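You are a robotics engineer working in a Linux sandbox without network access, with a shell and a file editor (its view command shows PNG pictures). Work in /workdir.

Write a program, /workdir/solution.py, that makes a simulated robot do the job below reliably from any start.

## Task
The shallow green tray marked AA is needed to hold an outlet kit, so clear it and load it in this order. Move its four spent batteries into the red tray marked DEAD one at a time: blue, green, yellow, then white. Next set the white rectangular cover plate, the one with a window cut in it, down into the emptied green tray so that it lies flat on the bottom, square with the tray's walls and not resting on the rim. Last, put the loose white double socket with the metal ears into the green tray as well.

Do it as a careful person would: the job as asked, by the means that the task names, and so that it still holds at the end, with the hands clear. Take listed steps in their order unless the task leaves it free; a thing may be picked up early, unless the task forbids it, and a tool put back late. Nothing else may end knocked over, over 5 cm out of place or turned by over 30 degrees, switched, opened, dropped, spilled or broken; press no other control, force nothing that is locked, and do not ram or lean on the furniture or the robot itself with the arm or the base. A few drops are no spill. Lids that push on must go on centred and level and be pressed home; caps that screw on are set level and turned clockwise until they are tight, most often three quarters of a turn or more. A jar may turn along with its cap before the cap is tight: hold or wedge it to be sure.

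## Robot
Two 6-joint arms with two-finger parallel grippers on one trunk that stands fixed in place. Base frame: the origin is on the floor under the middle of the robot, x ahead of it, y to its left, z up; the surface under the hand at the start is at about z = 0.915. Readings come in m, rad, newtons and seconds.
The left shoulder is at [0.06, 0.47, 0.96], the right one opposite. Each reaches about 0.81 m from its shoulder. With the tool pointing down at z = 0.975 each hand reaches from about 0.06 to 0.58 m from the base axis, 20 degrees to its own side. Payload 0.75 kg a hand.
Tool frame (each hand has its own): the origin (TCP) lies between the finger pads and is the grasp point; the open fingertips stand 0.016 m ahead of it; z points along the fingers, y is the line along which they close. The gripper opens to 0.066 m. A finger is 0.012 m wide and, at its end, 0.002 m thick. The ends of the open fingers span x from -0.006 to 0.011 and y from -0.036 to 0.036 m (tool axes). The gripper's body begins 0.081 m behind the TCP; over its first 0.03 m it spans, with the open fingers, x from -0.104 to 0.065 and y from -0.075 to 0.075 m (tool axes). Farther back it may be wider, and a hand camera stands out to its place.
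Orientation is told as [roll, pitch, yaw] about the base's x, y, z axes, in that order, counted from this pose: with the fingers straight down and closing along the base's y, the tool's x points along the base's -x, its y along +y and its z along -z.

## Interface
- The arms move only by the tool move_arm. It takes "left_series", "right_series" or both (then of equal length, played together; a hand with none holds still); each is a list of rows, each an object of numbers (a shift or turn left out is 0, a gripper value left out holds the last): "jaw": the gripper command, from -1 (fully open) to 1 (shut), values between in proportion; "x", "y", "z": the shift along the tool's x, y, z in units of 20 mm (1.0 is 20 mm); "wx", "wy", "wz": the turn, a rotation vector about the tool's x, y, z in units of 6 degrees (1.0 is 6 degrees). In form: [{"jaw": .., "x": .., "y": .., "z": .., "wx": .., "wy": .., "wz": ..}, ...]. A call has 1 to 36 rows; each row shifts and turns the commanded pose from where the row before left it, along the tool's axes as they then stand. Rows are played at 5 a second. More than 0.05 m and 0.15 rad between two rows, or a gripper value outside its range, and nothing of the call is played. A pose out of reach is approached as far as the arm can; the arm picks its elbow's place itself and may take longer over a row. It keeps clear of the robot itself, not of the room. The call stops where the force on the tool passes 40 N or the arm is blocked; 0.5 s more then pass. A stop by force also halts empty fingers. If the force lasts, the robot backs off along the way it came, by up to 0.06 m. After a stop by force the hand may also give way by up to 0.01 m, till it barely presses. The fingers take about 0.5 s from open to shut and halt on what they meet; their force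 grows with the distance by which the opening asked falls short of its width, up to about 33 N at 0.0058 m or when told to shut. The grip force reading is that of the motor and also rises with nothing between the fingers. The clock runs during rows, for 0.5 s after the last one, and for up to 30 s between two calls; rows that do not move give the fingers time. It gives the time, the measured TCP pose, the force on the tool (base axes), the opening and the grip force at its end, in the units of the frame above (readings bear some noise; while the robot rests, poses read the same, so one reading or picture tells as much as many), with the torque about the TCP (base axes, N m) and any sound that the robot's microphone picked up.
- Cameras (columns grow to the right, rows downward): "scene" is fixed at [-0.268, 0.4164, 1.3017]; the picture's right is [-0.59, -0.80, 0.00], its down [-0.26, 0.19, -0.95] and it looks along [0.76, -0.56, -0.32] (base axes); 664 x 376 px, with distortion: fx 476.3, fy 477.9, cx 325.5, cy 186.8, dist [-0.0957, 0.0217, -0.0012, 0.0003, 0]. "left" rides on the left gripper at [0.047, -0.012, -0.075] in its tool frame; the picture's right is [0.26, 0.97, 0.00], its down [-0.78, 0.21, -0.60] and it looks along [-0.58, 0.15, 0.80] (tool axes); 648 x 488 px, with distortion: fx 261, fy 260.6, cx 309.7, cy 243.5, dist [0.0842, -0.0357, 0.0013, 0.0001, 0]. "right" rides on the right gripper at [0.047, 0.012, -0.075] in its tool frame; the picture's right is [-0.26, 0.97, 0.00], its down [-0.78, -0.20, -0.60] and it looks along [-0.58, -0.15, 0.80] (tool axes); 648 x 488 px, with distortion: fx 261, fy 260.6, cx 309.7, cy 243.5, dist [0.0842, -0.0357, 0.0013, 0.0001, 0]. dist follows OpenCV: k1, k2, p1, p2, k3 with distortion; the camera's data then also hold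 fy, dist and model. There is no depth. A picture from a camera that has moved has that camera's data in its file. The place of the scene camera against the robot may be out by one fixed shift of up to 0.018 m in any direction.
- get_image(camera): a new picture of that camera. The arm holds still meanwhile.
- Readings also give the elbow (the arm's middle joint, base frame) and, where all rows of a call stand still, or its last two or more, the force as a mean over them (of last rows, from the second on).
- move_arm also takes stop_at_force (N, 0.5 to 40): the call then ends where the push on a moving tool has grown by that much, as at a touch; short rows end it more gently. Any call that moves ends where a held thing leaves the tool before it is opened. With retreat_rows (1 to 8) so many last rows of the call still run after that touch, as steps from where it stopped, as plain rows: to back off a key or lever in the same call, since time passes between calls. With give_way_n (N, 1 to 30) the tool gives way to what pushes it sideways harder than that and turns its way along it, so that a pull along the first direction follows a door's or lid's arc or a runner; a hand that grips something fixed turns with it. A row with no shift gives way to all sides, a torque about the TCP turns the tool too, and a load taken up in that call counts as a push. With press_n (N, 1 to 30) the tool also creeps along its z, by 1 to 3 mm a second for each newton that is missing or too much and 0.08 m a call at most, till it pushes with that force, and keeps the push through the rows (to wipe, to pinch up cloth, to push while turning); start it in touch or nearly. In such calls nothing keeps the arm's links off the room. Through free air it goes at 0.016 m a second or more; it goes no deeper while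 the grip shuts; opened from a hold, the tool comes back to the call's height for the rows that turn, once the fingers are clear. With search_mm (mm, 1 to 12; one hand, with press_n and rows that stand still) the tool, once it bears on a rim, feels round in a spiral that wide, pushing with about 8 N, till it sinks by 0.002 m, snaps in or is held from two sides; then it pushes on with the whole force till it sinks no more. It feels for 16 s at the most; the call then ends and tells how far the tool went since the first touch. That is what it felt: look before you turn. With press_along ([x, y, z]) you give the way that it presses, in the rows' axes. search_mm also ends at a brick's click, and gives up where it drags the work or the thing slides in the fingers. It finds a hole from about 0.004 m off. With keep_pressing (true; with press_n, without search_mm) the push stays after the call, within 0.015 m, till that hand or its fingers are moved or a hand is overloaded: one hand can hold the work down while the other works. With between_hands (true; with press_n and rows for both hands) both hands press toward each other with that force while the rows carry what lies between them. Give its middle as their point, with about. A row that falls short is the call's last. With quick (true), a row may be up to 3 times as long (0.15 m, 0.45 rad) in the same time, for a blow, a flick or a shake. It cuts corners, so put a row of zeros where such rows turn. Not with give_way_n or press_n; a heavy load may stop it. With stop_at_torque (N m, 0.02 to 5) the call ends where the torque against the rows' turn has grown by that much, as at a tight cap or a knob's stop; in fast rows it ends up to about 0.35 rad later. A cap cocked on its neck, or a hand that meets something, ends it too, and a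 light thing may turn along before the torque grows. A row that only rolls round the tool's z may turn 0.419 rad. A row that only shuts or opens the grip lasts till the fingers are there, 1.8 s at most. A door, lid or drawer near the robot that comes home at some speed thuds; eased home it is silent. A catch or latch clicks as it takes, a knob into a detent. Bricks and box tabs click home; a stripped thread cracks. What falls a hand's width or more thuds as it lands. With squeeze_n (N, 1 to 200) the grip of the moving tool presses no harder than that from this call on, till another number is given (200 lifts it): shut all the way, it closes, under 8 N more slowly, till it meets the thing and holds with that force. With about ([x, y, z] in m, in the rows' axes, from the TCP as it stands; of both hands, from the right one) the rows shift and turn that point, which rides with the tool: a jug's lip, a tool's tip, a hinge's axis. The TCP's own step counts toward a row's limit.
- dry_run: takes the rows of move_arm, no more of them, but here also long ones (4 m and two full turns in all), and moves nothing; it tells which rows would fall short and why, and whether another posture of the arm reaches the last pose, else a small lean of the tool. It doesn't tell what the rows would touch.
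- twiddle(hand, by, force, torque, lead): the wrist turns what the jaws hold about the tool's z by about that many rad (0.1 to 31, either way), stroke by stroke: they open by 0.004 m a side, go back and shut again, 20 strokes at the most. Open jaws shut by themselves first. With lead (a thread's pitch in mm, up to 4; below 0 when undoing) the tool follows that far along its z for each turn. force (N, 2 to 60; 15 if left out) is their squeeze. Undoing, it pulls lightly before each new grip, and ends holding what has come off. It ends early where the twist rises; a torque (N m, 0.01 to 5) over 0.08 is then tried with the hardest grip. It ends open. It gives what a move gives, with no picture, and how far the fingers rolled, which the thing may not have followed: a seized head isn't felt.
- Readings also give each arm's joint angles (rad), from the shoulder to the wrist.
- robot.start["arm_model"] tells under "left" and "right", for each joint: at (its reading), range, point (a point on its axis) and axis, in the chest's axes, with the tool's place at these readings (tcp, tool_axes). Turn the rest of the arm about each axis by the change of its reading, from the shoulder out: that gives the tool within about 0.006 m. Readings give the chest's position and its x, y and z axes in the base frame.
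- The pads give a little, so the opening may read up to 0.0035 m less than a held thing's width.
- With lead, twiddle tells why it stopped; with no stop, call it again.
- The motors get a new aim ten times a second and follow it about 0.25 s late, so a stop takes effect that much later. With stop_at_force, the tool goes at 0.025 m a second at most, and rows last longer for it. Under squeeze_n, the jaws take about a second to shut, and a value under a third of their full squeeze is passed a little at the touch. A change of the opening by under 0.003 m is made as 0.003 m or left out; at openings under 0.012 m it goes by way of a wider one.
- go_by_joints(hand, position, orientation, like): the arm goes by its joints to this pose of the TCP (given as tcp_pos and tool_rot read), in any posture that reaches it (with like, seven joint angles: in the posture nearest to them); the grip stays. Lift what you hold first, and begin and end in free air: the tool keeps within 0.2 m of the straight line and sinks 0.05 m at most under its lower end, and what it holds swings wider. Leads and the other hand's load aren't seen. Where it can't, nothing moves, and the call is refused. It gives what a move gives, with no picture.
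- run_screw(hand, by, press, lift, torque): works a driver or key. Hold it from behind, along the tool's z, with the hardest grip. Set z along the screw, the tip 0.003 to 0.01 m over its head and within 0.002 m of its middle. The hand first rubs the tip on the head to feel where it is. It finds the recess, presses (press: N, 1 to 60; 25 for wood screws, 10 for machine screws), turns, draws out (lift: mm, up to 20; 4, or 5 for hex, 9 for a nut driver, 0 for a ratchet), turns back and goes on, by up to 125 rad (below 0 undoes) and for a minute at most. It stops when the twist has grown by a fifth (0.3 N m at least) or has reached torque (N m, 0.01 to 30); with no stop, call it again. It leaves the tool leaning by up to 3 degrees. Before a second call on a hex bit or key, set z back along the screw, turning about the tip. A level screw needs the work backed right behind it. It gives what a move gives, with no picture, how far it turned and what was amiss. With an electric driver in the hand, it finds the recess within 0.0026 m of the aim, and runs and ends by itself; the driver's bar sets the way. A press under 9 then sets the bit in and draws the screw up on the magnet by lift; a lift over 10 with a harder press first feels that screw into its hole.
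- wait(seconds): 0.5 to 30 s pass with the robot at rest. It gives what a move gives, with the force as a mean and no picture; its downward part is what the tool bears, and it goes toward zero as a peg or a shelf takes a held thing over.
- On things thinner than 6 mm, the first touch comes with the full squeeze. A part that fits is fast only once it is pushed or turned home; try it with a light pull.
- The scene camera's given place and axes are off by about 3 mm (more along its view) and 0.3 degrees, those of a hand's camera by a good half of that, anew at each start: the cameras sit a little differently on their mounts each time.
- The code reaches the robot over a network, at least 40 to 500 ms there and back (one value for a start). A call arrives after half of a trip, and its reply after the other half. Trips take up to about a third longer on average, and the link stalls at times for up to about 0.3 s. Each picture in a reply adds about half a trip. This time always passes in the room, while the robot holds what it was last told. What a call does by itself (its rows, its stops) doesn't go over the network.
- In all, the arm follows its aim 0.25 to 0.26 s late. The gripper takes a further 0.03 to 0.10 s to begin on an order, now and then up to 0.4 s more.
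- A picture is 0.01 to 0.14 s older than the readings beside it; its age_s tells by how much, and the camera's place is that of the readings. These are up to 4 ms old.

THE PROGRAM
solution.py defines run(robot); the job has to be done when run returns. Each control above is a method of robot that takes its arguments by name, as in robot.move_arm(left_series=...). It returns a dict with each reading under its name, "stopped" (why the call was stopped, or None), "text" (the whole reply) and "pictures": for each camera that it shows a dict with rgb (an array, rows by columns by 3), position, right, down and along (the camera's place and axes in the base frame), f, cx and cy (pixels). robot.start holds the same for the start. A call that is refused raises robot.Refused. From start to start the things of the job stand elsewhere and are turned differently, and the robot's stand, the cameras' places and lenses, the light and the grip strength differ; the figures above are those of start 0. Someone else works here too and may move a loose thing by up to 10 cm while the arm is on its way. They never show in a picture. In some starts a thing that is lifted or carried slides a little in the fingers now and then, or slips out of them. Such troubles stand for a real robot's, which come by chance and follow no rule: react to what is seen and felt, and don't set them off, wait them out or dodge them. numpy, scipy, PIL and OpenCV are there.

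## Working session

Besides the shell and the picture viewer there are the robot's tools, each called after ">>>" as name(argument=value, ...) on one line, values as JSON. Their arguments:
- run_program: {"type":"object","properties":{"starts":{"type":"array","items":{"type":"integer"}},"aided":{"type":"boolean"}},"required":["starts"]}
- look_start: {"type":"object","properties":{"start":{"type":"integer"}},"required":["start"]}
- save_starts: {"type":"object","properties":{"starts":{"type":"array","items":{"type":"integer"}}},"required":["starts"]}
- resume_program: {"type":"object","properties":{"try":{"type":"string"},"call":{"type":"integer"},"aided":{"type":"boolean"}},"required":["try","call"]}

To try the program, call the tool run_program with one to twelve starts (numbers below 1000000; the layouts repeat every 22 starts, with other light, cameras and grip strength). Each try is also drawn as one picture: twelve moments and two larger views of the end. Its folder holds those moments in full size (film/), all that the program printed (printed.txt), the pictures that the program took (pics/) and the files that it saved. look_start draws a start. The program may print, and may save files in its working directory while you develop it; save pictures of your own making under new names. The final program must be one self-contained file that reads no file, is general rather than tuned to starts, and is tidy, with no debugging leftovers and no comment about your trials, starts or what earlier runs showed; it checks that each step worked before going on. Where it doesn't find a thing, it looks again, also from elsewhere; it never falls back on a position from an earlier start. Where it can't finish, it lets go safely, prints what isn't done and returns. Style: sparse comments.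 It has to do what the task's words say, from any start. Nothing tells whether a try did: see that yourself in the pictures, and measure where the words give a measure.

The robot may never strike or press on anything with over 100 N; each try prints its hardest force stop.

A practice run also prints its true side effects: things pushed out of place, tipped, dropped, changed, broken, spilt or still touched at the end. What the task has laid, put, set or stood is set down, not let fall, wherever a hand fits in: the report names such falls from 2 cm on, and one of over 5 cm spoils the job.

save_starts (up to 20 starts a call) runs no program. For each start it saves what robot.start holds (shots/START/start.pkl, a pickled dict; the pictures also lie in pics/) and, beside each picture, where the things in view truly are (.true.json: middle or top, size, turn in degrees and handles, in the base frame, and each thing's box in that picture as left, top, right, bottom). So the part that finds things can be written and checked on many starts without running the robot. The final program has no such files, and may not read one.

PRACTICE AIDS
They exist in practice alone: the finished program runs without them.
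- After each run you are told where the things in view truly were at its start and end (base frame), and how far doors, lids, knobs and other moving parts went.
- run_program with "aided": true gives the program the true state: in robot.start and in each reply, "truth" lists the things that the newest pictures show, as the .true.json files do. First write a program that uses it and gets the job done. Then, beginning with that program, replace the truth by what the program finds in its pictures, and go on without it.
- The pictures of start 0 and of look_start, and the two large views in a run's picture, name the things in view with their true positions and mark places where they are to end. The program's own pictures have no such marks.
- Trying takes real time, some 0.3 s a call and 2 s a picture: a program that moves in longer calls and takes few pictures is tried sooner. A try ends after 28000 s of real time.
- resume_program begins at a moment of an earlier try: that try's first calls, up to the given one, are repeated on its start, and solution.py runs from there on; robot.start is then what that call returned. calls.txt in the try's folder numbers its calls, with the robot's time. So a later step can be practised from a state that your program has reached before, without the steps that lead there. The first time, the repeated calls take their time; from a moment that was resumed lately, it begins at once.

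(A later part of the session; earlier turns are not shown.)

```bash
cd /workdir && cat src/b_view.py src/c_things.py
```

```text
# ---------------------------------------------------------------- pictures

class Area:
    """A raster over the bench: rows along x, columns along y."""

    def __init__(self, low, high, cell):
        self.low, self.high, self.cell = np.asarray(low, float), np.asarray(high, float), cell
        self.shape = tuple(np.round((self.high - self.low) / cell).astype(int))

    def points(self, z):
        xy = self.place(np.stack(np.indices(self.shape), -1))
        return np.dstack([xy, np.full(self.shape, z)]).astype(np.float32)

    def place(self, index):
        return self.low + np.asarray(index) * self.cell

    def look_up(self, raster, xy):
        index = np.clip(np.round((xy - self.low) / self.cell).astype(int), 0, np.array(self.shape) - 1)
        return raster[index[..., 0], index[..., 1]]


WORKTOP = Area((0.12, -0.6), (0.75, 0.6), 0.0015)

PAINTS = {
    'red': lambda r, g, b: 2 * np.maximum(r - np.maximum(g, b), 0) / (r + 0.5),
    'green': lambda r, g, b: 3.5 * np.maximum(g - np.maximum(r, b), 0) / (g + 0.5),
    'blue': lambda r, g, b: 2.5 * np.maximum(b - g, 0) / (b + 0.3),
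    'yellow': lambda r, g, b: 1.5 * np.maximum(np.minimum(r, g) - b, 0) / (g + 0.3),
    'white': lambda r, g, b: np.log(np.minimum(np.minimum(r, g), b) + 0.3),
}


def blur(image, sigma):
    return cv2.GaussianBlur(image, (0, 0), sigma)


def sample(image, pixels, how=cv2.INTER_LINEAR):
    pixels = np.asarray(pixels, np.float32)
    return cv2.remap(image, pixels[None], None, how)[0] if pixels.ndim == 2 else cv2.remap(image, pixels, None, how)


class View:
    """A picture from a hand's camera."""

    def __init__(self, arm):
        self.arm, self.width, self.read = arm, arm.width, arm.read
        data = arm.robot.get_image(camera=arm.name)['pictures'][arm.name]
        self.rgb = np.asarray(data['rgb'], np.float32)
        self.focal, self.centre = np.array([data['f'], data.get('fy', data['f'])]), np.array([data['cx'], data['cy']])
        self.lens = np.array(data.get('dist', np.zeros(5)), float)
        axes = Rotation.from_matrix(np.array([data['right'], data['down'], data['along']]).T).as_matrix()
        self.given = pose(data['position'], axes)
        self.features = {}
        self.hand = self.camera = self.clear = None

    def angles(self):
        return self.arm.inverse(self.given @ inv(self.arm.mount))

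    def locate(self):
        self.hand = self.arm.true_pose(self.angles())
        self.camera = self.hand @ self.arm.camera_in_hand()
        self.clear = np.ones(self.rgb.shape[:2], np.uint8)
        for side, (a, b) in itertools.product((1, -1), zip(FINGER[:-1, 0], FINGER[1:, 0])):
            piece = np.vstack([finger_section(depth, self.width, side) for depth in (a, b)])
            self.clear[self.cover(apply(self.hand, piece), 2 + 100 * a)] = 0
        return self

    def cover(self, corners, margin=1):
        """The pixels that a convex body with these corners covers."""
        t = np.linspace(0, 1, 7)[:, None, None, None]
        pixels = self.project((corners[:, None] * t + corners[None] * (1 - t)).reshape(-1, 3))
        hull = cv2.convexHull(np.clip(pixels, -3000, 3000).round().astype(np.int32))
        mask = cv2.fillConvexPoly(np.zeros_like(self.clear), hull, 1)
        return cv2.polylines(mask, [hull], True, 1, int(2 * margin)) > 0

    def only(self, pixels):
        part = copy.copy(self)
        part.clear = self.clear * pixels
        return part

    def project(self, points):
        local = (points - self.camera[:3, 3]) @ self.camera[:3, :3]
        x, y = np.moveaxis(local[..., :2] / np.maximum(local[..., 2:], 1e-4), -1, 0)
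        k1, k2, p1, p2, k3 = self.lens
        r2 = np.minimum(x * x + y * y, 2.6)
        gain = 1 + r2 * (k1 + r2 * (k2 + r2 * k3)) + 2 * np.clip(p1 * y + p2 * x, -0.01, 0.01)
        return np.stack([x * gain + p2 * r2, y * gain + p1 * r2], -1) * self.focal + self.centre

    def sees(self, points):
        return sample(self.clear, np.clip(self.project(points), -9, 9999), cv2.INTER_NEAREST) > 0

    def from_above(self, image, area, z):
        """The image as laid on the level z, and where that is seen sharply enough."""
        points = area.points(z)
        pixels = np.clip(self.project(points), -9, 9999)
        grain = norm(points - self.camera[:3, 3]) ** 2 / max(self.camera[2, 3] - z, 0.01) / self.focal[0]
        return sample(image, pixels), (sample(self.clear, pixels, cv2.INTER_NEAREST) > 0) & (grain < 0.003)

    def bounds(self):
        """Two corners of the stretch of bench that is in view."""
        area = Area(WORKTOP.low, WORKTOP.high, 0.02)
        places = np.vstack([area.place(np.argwhere(self.from_above(self.clear, area, BENCH)[1])), self.hand[:2, 3]])
        return places.min(0) - 0.03, places.max(0) + 0.03

    def colours(self):
        """The picture with the bench's grey as 1."""
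        if 'colours' not in self.features:
            rgb, seen = self.from_above(self.rgb, Area((0.3, -0.5), (0.6, 0.5), 0.006), BENCH)
            bench = rgb[seen & (np.ptp(rgb, axis=2) < 0.3 * rgb.max(2)) & (rgb.max(2) < 250)]
            grey = np.median(bench, 0) if len(bench) > 30 else np.float32(130)
            self.features['colours'] = blur(self.rgb, 0.7) / grey
        return self.features['colours']

    def paint(self, name):
        if name not in self.features:
            self.features[name] = PAINTS[name](*cv2.split(self.colours()))
        return self.features[name]

    def texture(self):
        rgb, seen = self.from_above(self.rgb, WORKTOP, BENCH)
        soft = blur(rgb, 1.0)
        high, low = soft.max(2), soft.min(2)
        grey = np.log(rgb.mean(2) + 20)
        return np.clip(blur(grey, 0.8) - blur(grey, 4), -0.2, 0.2), seen & (high - low < 0.3 * high + 8) & (low < 245)

    def edges(self, feature, points, directions, within, radius):
        """Looks across a model's edges for a fall of the feature: the pixels found, the normals, the falls."""
        pixels = self.project(points)
        along = unit(self.project(points + 1e-4 * unit(directions)) - pixels)
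        normals = along[:, ::-1] * [1, -1]
        inward = self.project(points + 1e-3 * unit(within - points)) - pixels
        normals *= np.where((inward * normals).sum(1) > 0, -1, 1)[:, None]
        steps = np.arange(-radius - 1.25, radius + 1.3, 0.25)
        lines = np.clip(pixels[:, None] + normals[:, None] * steps[:, None], -9, 9999)
        profile, clear = sample(feature, lines), sample(self.clear, lines, cv2.INTER_NEAREST)
        fall = (profile[:, :-10] - profile[:, 10:]) * clear[:, :-10] * clear[:, 10:]
        steps = steps[5:-5]
        best = (fall / (1 + (steps / (radius + 1)) ** 2)).argmax(1)
        return pixels + normals * steps[best, None], normals, fall[np.arange(len(best)), best]


# ---------------------------------------------------------------- calibration

def fit_mount(arm, views):
    """Finds where the camera sits against the fingertips that it sees."""
    mounts = np.array([inv(view.read) @ view.given for view in views])
    arm.mount = pose(mounts[:, :3, 3].mean(0), Rotation.from_matrix(mounts[:, :3, :3]).mean().as_matrix())
    dark = [-np.minimum(blur(view.rgb.max(2), 0.8), 150) for view in views]
    outlines = [finger_outline(view.width) for view in views]

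    def misfit(shift):
        errors = []
        for view, outline, (pixels, normals, fall) in zip(views, outlines, found):
            view.camera = shifted(arm.mount, shift)
            errors.append(((view.project(outline[0]) - pixels) * normals).sum(1) * (fall > 15))
        return np.concatenate(errors + [shift / 0.005])

    for radius in (18, 10, 5, 3):
        found = []
        for view, feature, outline in zip(views, dark, outlines):
            view.camera, view.clear = shifted(arm.mount, arm.mount_shift), np.ones(feature.shape, np.uint8)
            found.append(view.edges(feature, *outline, radius))
        arm.mount_shift = least_squares(misfit, arm.mount_shift, loss='soft_l1', f_scale=radius / 8, x_scale=1e-3).x


def match_patches(first, second, radius, half=10):
    """Raster places at which two views show the same bit of the bench's grain."""
    (a, seen_a), (b, seen_b) = first, second
    both = cv2.erode((seen_a & seen_b).astype(np.uint8), np.ones((2 * half + 1,) * 2, np.uint8))
    edge = half + radius
    places = np.argwhere(both[edge:-edge:10, edge:-edge:10]) * 10 + edge
    pairs = []
    for i, j in places[::len(places) // 150 + 1]:
        patch = a[i - half:i + half + 1, j - half:j + half + 1]
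        if np.median(np.abs(patch)) < 0.01:
            continue
        score = cv2.matchTemplate(b[i - edge:i + edge + 1, j - edge:j + edge + 1], patch, cv2.TM_CCOEFF_NORMED)
        y, x = np.unravel_index(score.argmax(), score.shape)
        if score[y, x] < 0.65 or not (0 < x < 2 * radius and 0 < y < 2 * radius):
            continue
        s = score[y - 1:y + 2, x - 1:x + 2]
        mixed = (s[0, 2] + s[2, 0] - s[0, 0] - s[2, 2]) / 4
        bend = np.array([[2 * s[1, 1] - s[0, 1] - s[2, 1], mixed], [mixed, 2 * s[1, 1] - s[1, 0] - s[1, 2]]])
        if np.linalg.eigvalsh(bend)[0] > 0.04:
            dy, dx = np.linalg.solve(bend, [(s[2, 1] - s[0, 1]) / 2, (s[1, 2] - s[1, 0]) / 2])
            pairs.append([(i, j), (i + y - radius + dy, j + x - radius + dx)])
    if len(pairs) < 12:
        return None
    pairs = np.array(pairs, np.float32)
    warp, agree = cv2.findHomography(pairs[:, 0], pairs[:, 1], cv2.RANSAC, 0.7)
    return pairs[agree.ravel() > 0] if warp is not None and agree.sum() >= 12 else None


def calibrate(arms, views):
    """Fits both arms' errors so that all views agree on the bench's grain. Returns the misfit in pixels."""
    angles = [np.array([view.angles() for view in views if view.arm is arm]) for arm in arms]
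    views = [view for arm in arms for view in views if view.arm is arm]

    def misfit(x):
        cameras, strays = [], []
        for arm, q, calibration in zip(arms, angles, x.reshape(2, -1) * Arm.SPREAD):
            hands = arm.true_pose(q, calibration)
            cameras.append(hands @ arm.camera_in_hand(calibration))
            strays.append((hands - arm.forward(q))[:, :3, 3].ravel() / 0.01)
        a, b = np.concatenate(cameras)[links.T]
        ray = np.einsum('nij,nj->ni', a[:, :3, :3], rays[:, 0])
        spot = a[:, :3, 3] + ray * ((BENCH - a[:, 2, 3]) / ray[:, 2])[:, None]
        seen = np.einsum('nji,nj->ni', b[:, :3, :3], unit(spot - b[:, :3, 3]))
        return np.concatenate([(seen - rays[:, 1]).ravel() * 500, x * 0.5] + strays)

    x = np.concatenate([arm.calibration / Arm.SPREAD for arm in arms])
    for radius in (20, 10, 3):
        textures = [view.locate().texture() for view in views]
        links, rays = [], []
        for link in itertools.combinations(range(len(views)), 2):
            pairs = match_patches(textures[link[0]], textures[link[1]], radius)
            if pairs is not None:
                spots = np.dstack([WORKTOP.place(pairs), np.full((len(pairs), 2), BENCH)])
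                rays.append(np.stack([unit(apply(inv(views[k].camera), spots[:, n])) for n, k in enumerate(link)], 1))
                links += [link] * len(pairs)
        if not links:
            return np.inf
        links, rays = np.array(links), np.concatenate(rays)
        x = least_squares(misfit, x, loss='soft_l1', f_scale=radius / 3, max_nfev=15).x
        for arm, calibration in zip(arms, x.reshape(2, -1) * Arm.SPREAD):
            arm.calibration = calibration
    for view in views:
        view.locate()
    return np.median(norm(misfit(x)[:3 * len(links)].reshape(-1, 3))) / 500 * views[0].focal[0]


def bare_bench(views):
    """Where two views from different places agree on the grain, nothing stands on the bench."""
    textures = [view.texture() for view in views]
    bare = np.zeros(WORKTOP.shape, bool)
    for i, j in itertools.combinations(range(len(views)), 2):
        if norm((views[i].camera - views[j].camera)[:3, 3]) > 0.05:
            (a, seen_a), (b, seen_b) = textures[i], textures[j]
            both = seen_a & seen_b
            a, b = np.clip(a, -0.06, 0.06) * both, np.clip(b, -0.06, 0.06) * both
            a, b = a - blur(a, 2), b - blur(b, 2)
            bare |= both & (blur(a * b, 4) > 0.7 * np.sqrt(blur(a * a, 4) * blur(b * b, 4)) + 1e-5)
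    return ndimage.binary_opening(ndimage.binary_closing(bare, iterations=3), iterations=5)


# ---------------------------------------------------------------- the things

# How far a fit may shift and turn a thing.
LYING = np.array([0.01, 0.01, 0, 0, 0, 0.3])
UNMOVED = np.array([0.001, 0.001, 0, 0, 0, 0.02])
PROPPED = np.array([0.01, 0.01, 0.006, 0.15, 0.15, 0.2])
HELD = np.array([0.002, 0.002, 0.001, 0.03, 0.03, 0.05])


class Sighting:
    """A pose, the share of the outline that is in view, and the share of that which fits the picture."""

    def __init__(self, T, seen, fit):
        self.pose, self.seen, self.fit = T, seen, fit
        self.score = seen * (fit - 0.5) * 2


def block(length, width, low, high, radius=0.0):
    """The corners of an upright block with rounded sides."""
    angles = np.radians([0, 30, 60, 90] if radius else [0])
    quarter = np.array([length, width]) / 2 - radius + radius * np.stack([np.cos(angles), np.sin(angles)], 1)
    return np.array([[*(xy * sign), z] for z in (low, high) for sign in grid([1, -1], [1, -1]) for xy in quarter])


def along_edges(starts, ends, spacing):
    counts = np.round(norm(ends - starts) / spacing).astype(int)
    shares = np.concatenate([(np.arange(n) + 0.5) / max(n, 1) for n in counts])[:, None]
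    directions = np.repeat(ends - starts, counts, 0)
    return np.repeat(starts, counts, 0) + shares * directions, directions


def corner_distance(a, b):
    return np.hypot(np.maximum(a, 0), np.maximum(b, 0)) + np.minimum(np.maximum(a, b), 0)


def box_distance(points, size):
    return corner_distance(np.abs(points[..., 0]) - size[0] / 2, np.abs(points[..., 1]) - size[1] / 2)


class Thing:
    """Something of the job. Its frame lies in its middle, with x along its length."""

    contrast = 0.2

    def __init__(self, name, paint, size):
        self.name, self.paint, self.size = name, paint, np.array(size)
        self.top = self.size[2] / 2
        self.levels = [self.top]
        box = grid(np.linspace(-1, 1, 9), np.linspace(-1, 1, 5), [-1, 1])
        self.surface = box[np.abs(box[:, :2]).max(1) == 1] * self.size / 2
        self.pose = None

    def distance(self, local):
        return corner_distance(self.footprint(local), np.abs(local[..., 2]) - self.top)

    def footprint(self, xy):
        return self.face(xy)

    def grasp(self, choice):
        """For choices in [-1, 1]: the hand's pose in the thing's frame, the width held, the opening and a cost."""
        kind, flip, pitch, roll, gap, along = choice.T
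        offset, yaw, width, most_roll, most_shift, tip_height = np.array(self.HOLDS)[(kind > 0).astype(int)].T
        R = (turn('z', yaw) @ turn('x', roll * most_roll) @ turn('y', pitch * 0.8)
             @ turn('z', np.pi * (flip > 0)) @ DOWN)
        lowest = FINGER[0, 2] * np.abs(R[:, 2, 0]) + (width / 2 + FINGER[0, 4]) * np.abs(R[:, 2, 1])
        depth = (tip_height + lowest - self.top) / R[:, 2, 2]
        position = np.stack([along * most_shift, offset, 0 * offset], 1) + depth[:, None] * R[:, :, 2]
        return pose(position, R), width, width + 0.011 + 0.007 * gap, 2.5 * roll ** 2 + 1.5 * pitch ** 4 + along ** 2

    def face(self, xy):
        """The distance from the painted face, as seen from above."""
        return box_distance(xy, self.size[:2])

    def outline(self, view, T):
        corners = apply(T, self.corners)
        hull = corners[cv2.convexHull(view.project(corners).astype(np.float32), returnPoints=False).ravel()]
        points, directions = along_edges(hull, np.roll(hull, -1, 0), self.size[0] / 40)
        return points, directions, corners.mean(0) + 0 * points

    def looks_right(self, view, T):
        return True

    def fit(self, view, guess, spread=LYING, slack=0.006):
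        """Lays the outline on the picture. A seventh unknown is how far the camera's blur swells the outline."""
        feature, x, T = view.paint(self.paint), np.zeros(7), guess
        pixel = norm((view.camera - guess)[:3, 3]) / view.focal[0]
        for radius in np.maximum(np.round(np.array([1, 1, 0.7, 0.4, 0.2, 0]) * slack / pixel), 2):
            points, directions, within = self.outline(view, T)
            if len(points) < 8:
                return Sighting(guess, 0, 0)
            found, normals, fall = view.edges(feature, points, directions, within, radius)
            motions = np.concatenate([np.eye(3)[:, None] + 0 * points, np.cross(np.eye(3)[:, None], points - T[:3, 3])])
            pixels = view.project(points)
            J = ((view.project(points + 1e-5 * motions) - pixels) * normals).sum(-1).T / 1e-5 * spread
            J = np.c_[J, np.full(len(J), 0.3)]
            error, step = ((found - pixels) * normals).sum(1) - 0.3 * x[6], np.zeros(7)
            for _ in range(4):
                weights = 0.5 * (fall > self.contrast) / (1 + (2 * (error - J @ step) / radius) ** 2)
                step = np.linalg.solve(J.T * weights @ J + np.eye(7), J.T * weights @ error - x)
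            x += step
            T = pose(guess[:3, 3] + x[:3] * spread[:3], from_rotvec(x[3:6] * spread[3:]) @ guess[:3, :3])
        seen = view.sees(points + 2 * pixel * unit(points - within)) & view.sees(points)
        fits = seen & (fall > self.contrast) & (np.abs(error - J @ step) < max(1.2, 0.0009 / pixel))
        return Sighting(T, seen.mean(), fits.sum() / max(seen.sum(), 1) * self.looks_right(view, T))

    def candidates(self, view, low, high, floor, count=4):
        """Poses between these corners where the paint is strongest on the face and weakest around it."""
        area = Area(low, high, self.size[0] / 36)
        layers = [view.from_above(view.paint(self.paint), area, floor + self.top + z) for z in self.levels]
        face, seen = layers[0][0], layers[0][1].astype(np.float32)
        around = np.min([np.where(valid, image, face) for image, valid in layers], 0)
        usual = blur(face * seen, 14) / (blur(seen, 14) + 1e-4)
        offsets = grid(*[np.arange(-26, 27) * area.cell] * 2)
        yaws, scores = np.radians(np.arange(0, 180, 10)), []
        for yaw in yaws:
            depth = self.face(offsets @ turn('z', yaw)[:2, :2]).reshape(53, 53) / area.cell
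            on, off = (cv2.filter2D((image - usual) * seen, -1, band / band.sum(), borderType=cv2.BORDER_CONSTANT)
                       for image, band in ((face, np.abs(depth + 1.5) < 1.3), (around, np.abs(depth - 1.8) < 1.3)))
            scores.append(on - off)
        scores = np.dstack(scores)
        best = scores.max(2)
        peaks = np.argwhere((best == ndimage.maximum_filter(best, 13)) & (best > self.contrast / 2))
        peaks = sorted(map(tuple, peaks), key=lambda peak: -best[peak])[:count]
        return [flat_pose(*area.place(peak), floor + self.top, yaws[scores[peak].argmax()] + quarter * np.pi / 2)
                for peak in peaks for quarter in range(1 + (self.size[1] > 0.65 * self.size[0]))]


class Tray(Thing):
    WALL = 0.004

    def __init__(self, name, paint, size):
        super().__init__(name, paint, size)
        self.inside = self.size[:2] - 2 * self.WALL
        self.levels = [self.top, -self.top]
        self.corners = block(*self.size[:2] - 0.0006, 0.0015 - self.top, self.top - 0.001, 0.007)

    def footprint(self, xy):
        return np.abs(box_distance(xy, self.size[:2] - self.WALL)) - self.WALL / 2

    def peer(self, view, thing):
        """The part of a view that shows the tray's bottom. A thing of the tray's colour shows by its brightness."""
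        levels = self.top, self.WALL + 0.012 - self.top
        part = view.only(np.all([view.cover(apply(self.pose, block(*self.inside, z, z))) for z in levels], 0))
        if thing.paint == self.paint:
            part = part.only(ndimage.binary_erosion(blur(view.paint(self.paint), 1.5) > 0.15, iterations=2))
            part.features = {**view.features, self.paint: 2 * np.log(view.colours().mean(2) + 0.1)}
        return part


class Battery(Thing):
    # Ways to hold it: y of the place, yaw, width, greatest roll, greatest shift along x, height of the fingertips.
    HOLDS = [(0, 0, 0.014, 0.5, 0.012, 0.0008), (0, np.pi / 2, 0.048, 0.1, 0, 0.002)]
    TILTS = (0.9, 0.5)  # how far it may be tilted about its x and y when it is set down
    HUES = {'blue': (0.2, 0.29, 0.51), 'green': (0.23, 0.48, 0.29), 'yellow': (0.5, 0.41, 0.09),
            'white': (0.35, 0.33, 0.32), 'red': (0.66, 0.17, 0.17)}

    def __init__(self, colour):
        super().__init__(colour + ' battery', colour, (0.048, 0.014, 0.014))
        self.levels = [0, 0.005, -0.005]
        self.corners = np.array([[x, self.top * np.cos(a), self.top * np.sin(a)]
                                 for x in (-0.024, 0.024) for a in np.radians(np.arange(0, 360, 15))])
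        self.surface = np.vstack([self.corners[::3] * [share, 1, 1] for share in (1, 0.6, 0.2)])

    def distance(self, local):
        return corner_distance(np.abs(local[..., 0]) - self.size[0] / 2, norm(local[..., 1:]) - self.top)

    def looks_right(self, view, T):
        axis = apply(T, grid(np.linspace(-0.02, 0.02, 15), [0], [0]))
        rgb = sample(view.colours(), view.project(axis))[view.sees(axis)] + 1e-3
        nearest = norm(rgb[:, None] / rgb.sum(1)[:, None, None] - list(self.HUES.values())).argmin(1)
        return (nearest == list(self.HUES).index(self.paint)).sum() > 0.6 * len(rgb)


class Plate(Thing):
    HOLDS = [(side * 0.0257, 0, 0.0185, 0.1, 0.018, 0) for side in (1, -1)]  # by a bar beside the window
    TILTS = (0.28, 0.14)
    WINDOW = np.array([0.068, 0.033])
    contrast = 0.06

    def __init__(self):
        super().__init__('cover plate', 'white', (0.114, 0.07, 0.005))
        self.corners = block(*self.size[:2], -self.top, self.top)

    def face(self, xy):
        return np.maximum(box_distance(xy, self.size[:2]), -box_distance(xy, self.WINDOW))

    def outline(self, view, T):
        """The top's edges, but not those above a side face that shows: it may look like either plate or bench."""
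        round_trip = np.array([[1, 1], [-1, 1], [-1, -1], [1, -1]]) / 2
        loops = [apply(T, np.c_[xy, [self.top] * 4]) for xy in (round_trip * (self.size[:2] - 0.0008), round_trip[::-1] * self.WINDOW)]
        points, directions = along_edges(np.vstack(loops), np.vstack([np.roll(loop, -1, 0) for loop in loops]), 0.003)
        inward = unit(np.cross(T[:3, 2], directions))
        sharp = (unit(view.camera[:3, 3] - points) * inward).sum(1) > -0.12
        return points[sharp], directions[sharp], (points + 0.005 * inward)[sharp]

    def looks_right(self, view, T):
        points = grid(np.linspace(-0.05, 0.05, 21), np.linspace(-0.03, 0.03, 13), [self.top])
        points = apply(T, points[self.face(points[:, :2]) < -0.003])
        shade = sample(view.paint(self.paint), view.project(points))[view.sees(points)]
        return len(shade) > 20 and np.median(shade) > 0 and np.percentile(np.abs(np.diff(shade)), 70) < 0.04


class Socket(Thing):
    HOLDS = [(0, 0, 0.034, 0.22, 0.012, 0.007)] * 2
    TILTS = (0.25, 0.2)
    FACE = np.array([0.066, 0.033])
    HOLES = np.vstack([grid([-0.0226, 0.0116], [0]), grid([-0.0148, 0.0194], [-0.0038, 0.0038])])
    contrast = 0.06

    def __init__(self):
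        super().__init__('socket', 'white', (0.104, 0.034, 0.026))
        self.corners = block(*self.FACE, self.top - 0.005, self.top - 0.0005)
        self.surface[np.abs(self.surface[:, 0]) > 0.04] *= [1, 0.5, 0.5]

    def footprint(self, xy):
        return np.minimum(box_distance(xy, self.FACE + 0.003), box_distance(xy, self.size * [1, 0.5, 1]))

    def face(self, xy):
        return box_distance(xy, self.FACE)

    def looks_right(self, view, T):
        xy = grid(np.linspace(-0.029, 0.029, 40), np.linspace(-0.012, 0.012, 17))
        points = apply(T, np.c_[xy, np.full(len(xy), self.top)])
        seen = view.sees(points)
        shade = -sample(view.paint(self.paint), view.project(points))[seen]
        patterns = [np.exp(-(norm(xy[seen, None] - way * self.HOLES) / 0.0028) ** 2).sum(1) for way in (1, -1)]
        return seen.mean() > 0.4 and max(unit(shade - shade.mean()) @ unit(p - p.mean()) for p in patterns) > 0.45
```

```bash
cd /workdir && cat src/d_scene.py src/e_plan.py
```

```text
# ---------------------------------------------------------------- what lies where

class Scene:
    CLUTTER_HEIGHT = 0.075

    def __init__(self):
        self.green = Tray('green tray', 'green', (0.13, 0.09, 0.022))
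        self.red = Tray('red tray', 'red', (0.10, 0.09, 0.04))
        self.trays = [self.green, self.red]
        self.batteries = [Battery(colour) for colour in ('blue', 'green', 'yellow', 'white')]
        self.plate, self.socket = Plate(), Socket()
        self.things = self.trays + [self.plate, self.socket] + self.batteries
        self.steps = {**{battery: self.red for battery in self.batteries}, self.plate: self.green, self.socket: self.green}
        self.free = np.zeros(WORKTOP.shape, bool)
        self.room = self.to_clutter = None

    def add_free(self, cells):
        """Bench that is bare or bears only things of the job. Whatever else lies beyond its near edge is clutter."""
        self.free |= cells
        clutter = ndimage.binary_opening(np.maximum.accumulate(self.free, 0) & ~self.free, iterations=5)
        self.room, self.to_clutter = (cv2.distanceTransform(mask.astype(np.uint8), cv2.DIST_L2, 5) * WORKTOP.cell
                                      for mask in (self.free, ~clutter))

    def tray_under(self, T):
        for tray in self.trays:
            if T is not None and tray.pose is not None and box_distance((inv(tray.pose) @ T)[:2, 3], tray.inside) < 0:
                return tray
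        return None

    def floor(self, thing, tray):
        if tray is None:
            return BENCH
        on_plate = thing is not self.plate and self.tray_under(self.plate.pose) is tray
        return BENCH + tray.WALL + on_plate * self.plate.size[2]

    def put(self, thing, T):
        if thing.pose is not None and T[:3, 0] @ thing.pose[:3, 0] < 0:
            T = T @ pose(rotation=turn('z', np.pi))
        for other in self.steps:
            if self.tray_under(other.pose) is thing:
                other.pose = T @ inv(thing.pose) @ other.pose
        if thing.pose is None or norm((T - thing.pose)[:2, 3]) > 0.005:
            self.add_free(box_distance(apply(inv(T), WORKTOP.points(T[2, 3])), thing.size) < 0.01)
        thing.pose = T

    def lies_in(self, thing, tray):
        if thing.pose is None:
            return False
        points = apply(inv(tray.pose) @ thing.pose, thing.surface)
        raised = thing.pose[2, 3] - thing.top - self.floor(thing, tray)
        if thing is self.plate and (slant(thing.pose) > 0.08 or raised > 0.005):
            return False
        return box_distance(points, tray.inside).max() < (0.012 if thing in self.batteries else 0.003)

    def gaps(self, points, but=()):
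        """For sets of points: the least distance to each thing, and (under None) to the clutter."""
        gaps = {None: corner_distance(WORKTOP.look_up(self.to_clutter, points[..., :2]) - 0.003,
                                      points[..., 2] - BENCH - self.CLUTTER_HEIGHT).min(-1)}
        low = points[..., 2] < BENCH + 0.08
        sets, points = np.nonzero(low)[0], points[low]
        for thing in self.things:
            if thing not in but and thing.pose is not None:
                near = norm(points - thing.pose[:3, 3]) < norm(thing.size) / 2 + 0.03
                gaps[thing] = np.full(len(low), 0.03)
                np.minimum.at(gaps[thing], sets[near], thing.distance(apply(inv(thing.pose), points[near])))
        return gaps

    def gap(self, points, but=()):
        return np.min(list(self.gaps(points, but).values()), 0)

    def part_for(self, thing, tray, view):
        if thing not in self.batteries:
            return view
        if tray is not None:
            return tray.peer(view, thing)
        return view.only(~np.any([view.cover(apply(t.pose, t.corners), 3) for t in self.trays], 0))

    def follow(self, thing, view):
        """Refines a thing's pose from close by, where much of it may be hidden. False if it is no longer there."""
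        sighting = thing.fit(self.part_for(thing, self.tray_under(thing.pose), view), thing.pose, UNMOVED, 0.004)
        print('#follow', thing.name, round(sighting.seen, 2), round(sighting.fit, 2), ((sighting.pose - thing.pose)[:3, 3] * 1000).round(1))
        if sighting.seen > 0.25 and sighting.fit > 0.6:
            self.put(thing, sighting.pose)
        return sighting.seen < 0.15 or sighting.fit > 0.45

    def sightings(self, thing, tray, view, thorough=True):
        """The thing in that tray, or with None on the bench: first where it was, then wherever it seems to be."""
        part, floor = self.part_for(thing, tray, view), self.floor(thing, tray)
        low, high = (tray.pose[:2, 3] - 0.1, tray.pose[:2, 3] + 0.1) if tray else view.bounds()
        found = []
        if thing.pose is not None and (thing in self.trays or self.tray_under(thing.pose) is tray):
            found.append(thing.fit(part, flat_pose(*thing.pose[:2, 3], floor + thing.top, heading(thing.pose)), slack=0.004))
            if found[0].score > 0.65:
                return found
        found += [thing.fit(part, guess, slack=thing.size[0] / 14) for guess in thing.candidates(part, low, high, floor)]
        if thorough and thing in (self.plate, self.socket) and all(sighting.score < 0.65 for sighting in found):
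            found += [self.propped(thing, part, sighting.pose) for sighting in found]
        return [s for s in found if thing in self.trays or self.tray_under(s.pose) is tray]

    def propped(self, thing, view, T):
        """The best fit of a thing that has one side up on something."""
        guesses = [shifted(T, 0.009 * UP) @ pose(rotation=turn(axis, angle))
                   for axis, angle in (('x', 0.25), ('x', -0.25), ('y', 0.17), ('y', -0.17))]
        best = max((thing.fit(view, guess, PROPPED, 0.008) for guess in guesses), key=lambda sighting: sighting.score)
        return Sighting(best.pose, best.seen, best.fit - 0.1)

    def find(self, thing, view, places=None):
        """Looks for a thing in a view, and notes where it is. Returns the sighting, if any."""
        places = [None] if thing in self.trays else places or [None] + self.trays
        found = []
        for tray in places:
            # Against the tray that it belongs in, a battery's colour or the socket's holes are proof enough.
            least = 0.25 if tray and thing is not self.plate and tray is self.steps[thing] else 0.62
            found += [s for s in self.sightings(thing, tray, view) if s.seen > 0.5 and s.fit > least]
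        best = max(found, key=lambda sighting: sighting.score, default=None)
        print('#find', thing.name, best and (round(best.seen, 2), round(best.fit, 2), best.pose[:3, 3].round(4), round(np.degrees(heading(best.pose)), 1), round(np.degrees(slant(best.pose)), 1)))
        if best:
            self.put(thing, best.pose)
        return best


# ---------------------------------------------------------------- planning

GRASP_CHOICES, SPOT_CHOICES = 6, 7
Plan = collections.namedtuple('Plan', 'cost arm grasp goal spot')
Load = collections.namedtuple('Load', 'thing grip width')  # grip: the hand's pose in the thing's frame


def best_choice(cost, count, start=None):
    """Minimises a cost over so many numbers in [-1, 1], by sampling ever closer round the best so far."""
    rng = np.random.default_rng(0)
    choices = rng.uniform(-1, 1, (900, count)) * np.where(rng.random((900, count)) < 0.4, 0.2, 1)
    if start is not None:
        choices[0] = start
    costs = cost(choices)
    for scale, kept in zip(np.geomspace(0.6, 0.03, 22), np.geomspace(40, 4, 22).astype(int)):
        best = np.argsort(costs)[:kept]
        trials = np.repeat(choices[best], 160 // kept, 0)
        trials = np.clip(trials + scale * rng.standard_normal(trials.shape) * (rng.random(trials.shape) < 0.35), -1, 1)
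        choices, costs = np.vstack([choices[best], trials]), np.r_[costs[best], cost(trials)]
    return costs.min(), choices[costs.argmin()][None]


def nearness(gap, scale=0.0016):
    return np.exp(-np.maximum(gap, 0) / scale) - np.minimum(gap, 0) / scale


def crowding(scene, points, but, battery_weight):
    return sum((battery_weight if thing in scene.batteries else 8) * nearness(gap)
               for thing, gap in scene.gaps(points, but).items())


def posture(arm, hands):
    return arm.strain(hands) + (slant(hands) / 0.55) ** 2 + (slant(hands) / 0.8) ** 8


def pick_cost(scene, arm, thing, lying, choice):
    grip, _, opening, cost = thing.grasp(choice)
    local = apply(grip, hand_points(opening))
    return (cost + posture(arm, lying @ grip) + crowding(scene, apply(lying, local), [thing], 5)
            + 8 * nearness(thing.distance(local).min(1)))


def spot(scene, thing, goal, choice):
    """For choices in [-1, 1]: poses to let a thing go at, and their costs. The goal is a tray or a pose on the bench."""
    x, y, yaw, half_turn, about_x, about_y, height = choice.T
    tray = goal if isinstance(goal, Tray) else None
    if tray is None:
        frame, leeway, cost = goal, (0.01, 0.01, 0.2), x ** 2 + y ** 2 + yaw ** 2
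    elif thing in scene.batteries:  # toward the walls, which leaves room for the next
        frame, leeway = tray.pose, (0.03, 0.03, 1.7)
        cost = 1.5 - 1.5 * np.abs(y * np.cos(1.7 * yaw) - x * np.sin(1.7 * yaw)) + 0.7 * np.sin(3.4 * yaw) ** 2
    elif thing is scene.plate:
        frame, leeway, cost = tray.pose, (0, 0.005, 0), 0
    else:  # askew, so that it bridges the plate's window
        frame, leeway, cost = tray.pose, (0.005, 0.008, 0.5), x ** 2 + y ** 2 + 3 * (np.abs(yaw) - 0.4) ** 2
    R = turn('z', yaw * leeway[2] + np.pi * (half_turn > 0))
    R = R @ turn('y', about_y * thing.TILTS[1]) @ turn('x', about_x * thing.TILTS[0])
    fall = -(R[:, 2] @ thing.surface.T).min(1) - thing.top + 0.012 * np.maximum(height, 0)
    T = frame @ pose(np.stack([x * leeway[0], y * leeway[1], 0 * x], 1), R)
    T[:, 2, 3] = scene.floor(thing, tray) + thing.top + fall
    return T, cost + fall / (0.005 if tray else 0.002) + (fall / 0.012) ** 6


def place_cost(scene, arm, thing, grip, width, goal, choice):
    T, cost = spot(scene, thing, goal, choice)
    points = np.concatenate([apply(T @ grip, hand_points(width + 0.003)), apply(T, thing.surface)], 1)
    but = [thing, scene.plate] if goal is scene.green else [thing]
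    return cost + posture(arm, T @ grip) + crowding(scene, points, but, 2)


def bench_spot(scene, thing, choice):
    x, y, yaw = choice.T
    T = flat_pose(0.38 + 0.14 * x, 0.35 * y, BENCH + thing.top, 1.7 * yaw)
    points = apply(T, thing.surface)
    room = WORKTOP.look_up(scene.room, points[..., :2]).min(1)
    return T, IMPOSSIBLE * (nearness(room, 0.01) + nearness(scene.gap(points, [thing]), 0.005))


def plan_carry(scene, arm, thing, goal):
    def cost(choices):
        grasp, where = choices[:, :GRASP_CHOICES], choices[:, GRASP_CHOICES:]
        grasp[:, 0] = kind
        grip, width = thing.grasp(grasp)[:2]
        return pick_cost(scene, arm, thing, thing.pose, grasp) + place_cost(scene, arm, thing, grip, width, goal, where)

    plans = []
    for kind in (-1, 1):
        total, choice = best_choice(cost, GRASP_CHOICES + SPOT_CHOICES)
        plans.append(Plan(total, arm, choice[:, :GRASP_CHOICES], goal, choice[:, GRASP_CHOICES:]))
    return min(plans, key=lambda plan: plan.cost)


def plan_relay(scene, first, second, thing, tray):
    """The first arm lays the thing on bare bench, where the second can take it as it needs to."""
    def cost(choices):
        grasp, where = choices[:, :GRASP_CHOICES], choices[:, GRASP_CHOICES:-3]
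        grip, width = thing.grasp(grasp)[:2]
        lying, total = bench_spot(scene, thing, choices[:, -3:])
        stretch = np.maximum(norm((lying[:, :3, 3] - first.shoulder)[:, :2]) - 0.52, 0)
        return (total + (stretch / 0.06) ** 2 + pick_cost(scene, second, thing, lying, grasp)
                + place_cost(scene, second, thing, grip, width, tray, where))

    onward, choice = best_choice(cost, GRASP_CHOICES + SPOT_CHOICES + 3)
    plan = plan_carry(scene, first, thing, bench_spot(scene, thing, choice[:, -3:])[0][0])
    return plan._replace(cost=plan.cost + onward + 3)


def plan_step(scene, arms, thing, tray):
    def reaching(T):
        return [arm for arm in arms if norm(T[:3, 3] - arm.shoulder) < REACH + 0.17]

    plans = [plan_carry(scene, arm, thing, tray) for arm in reaching(thing.pose) if arm in reaching(tray.pose)]
    if all(plan.cost > 9 for plan in plans):
        plans += [plan_relay(scene, first, second, thing, tray)
                  for first in reaching(thing.pose) for second in reaching(tray.pose)]
    plans = [plan for plan in plans if plan.cost < 1.5 * IMPOSSIBLE]
    if not plans:
        raise Setback(f'no hand can take the {thing.name} to the {tray.name}')
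    return min(plans, key=lambda plan: plan.cost)


def plan_release(scene, arm, load, goal, start):
    """Where to let go of what the hand holds: at the goal if it can, else anywhere on bare bench."""
    if goal is not None:
        total, choice = best_choice(lambda choices: place_cost(scene, arm, *load, goal, choices), SPOT_CHOICES, start)
        if total < IMPOSSIBLE / 2:
            return spot(scene, load.thing, goal, choice)[0][0]

    def cost(choices):
        lying, total = bench_spot(scene, load.thing, choices[:, -3:])
        return total + 10 * norm((lying - arm.pose)[:, :2, 3]) + place_cost(scene, arm, *load, lying, choices[:, :-3])

    choice = best_choice(cost, SPOT_CHOICES + 3)[1]
    return spot(scene, load.thing, bench_spot(scene, load.thing, choice[:, -3:])[0], choice[:, :-3])[0][0]


def plan_view(scene, view, place, size, like, load):
    """A pose for the hand from which a box shows whole, from near and above. The view tells what the hand hides."""
    arm, body = view.arm, moving_points(view.width, load)[::2]
    marks = apply(place, grid(np.linspace(-1, 1, 7), np.linspace(-1, 1, 7), [1]) * (size / 2 + [0.012, 0.012, 0]))

    def hands(choices):
        position = [*place[:2, 3], BENCH + 0.125] + choices[:, :3] * [0.25, 0.25, 0.09]
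        return pose(position, from_rotvec(choices[:, 3:] * [0.9, 0.9, 0]) @ turn('z', 2 * choices[:, 5]) @ like[:3, :3])

    def cost(choices):
        H = hands(choices)
        hidden = 1 - view.sees(apply(view.hand @ inv(H), marks)).mean(1)
        sight = (H @ arm.camera_in_hand() - place)[:, :3, 3]
        total = (10 * hidden + 10 * norm(sight) + 8 * (1 - unit(sight)[:, 2]) + arm.strain(H)
                 + 10 * nearness(headroom(scene, apply(H, body), load)) + 0.3 * norm(choices[:, 3:]) ** 2)
        return total + (40 * (H[:, 2, 3] - BENCH) + 8 * norm(choices[:, 3:]) ** 2 if load else 0)

    total, choice = best_choice(cost, 6)
    return total, hands(choice)[0]


def moving_points(width, load):
    return np.vstack([hand_points(width)] + ([apply(inv(load.grip), load.thing.surface)] if load else []))


def headroom(scene, points, load):
    """How much lower the points could pass. A load is carried low, so that it would not fall far."""
    above = points[..., 2].min(-1) - BENCH
    if load:
        return np.minimum(scene.gap(points, [load.thing]) - 0.009, above - 0.03)
    return np.minimum(scene.gap(points) - 0.02, above - 0.055)


def plan_route(scene, arm, goal, width, load):
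    """Two poses, above the hand and above the goal, with a clear straight way between them."""
    start, body = arm.pose, moving_points(width, load)
    for level in min(start[2, 3], goal[2, 3]) + np.arange(0, 0.2, 0.003):
        ends = [arm.within_reach(shifted(T, max(level - T[2, 3], 0) * UP)) for T in (start, goal)]
        way = np.concatenate([ends, arm.true_pose(np.array(arm.path(*ends, 0.012)))])
        if headroom(scene, apply(way, body), load).min() > 0:
            return ends
    raise Setback('the way is blocked')
```

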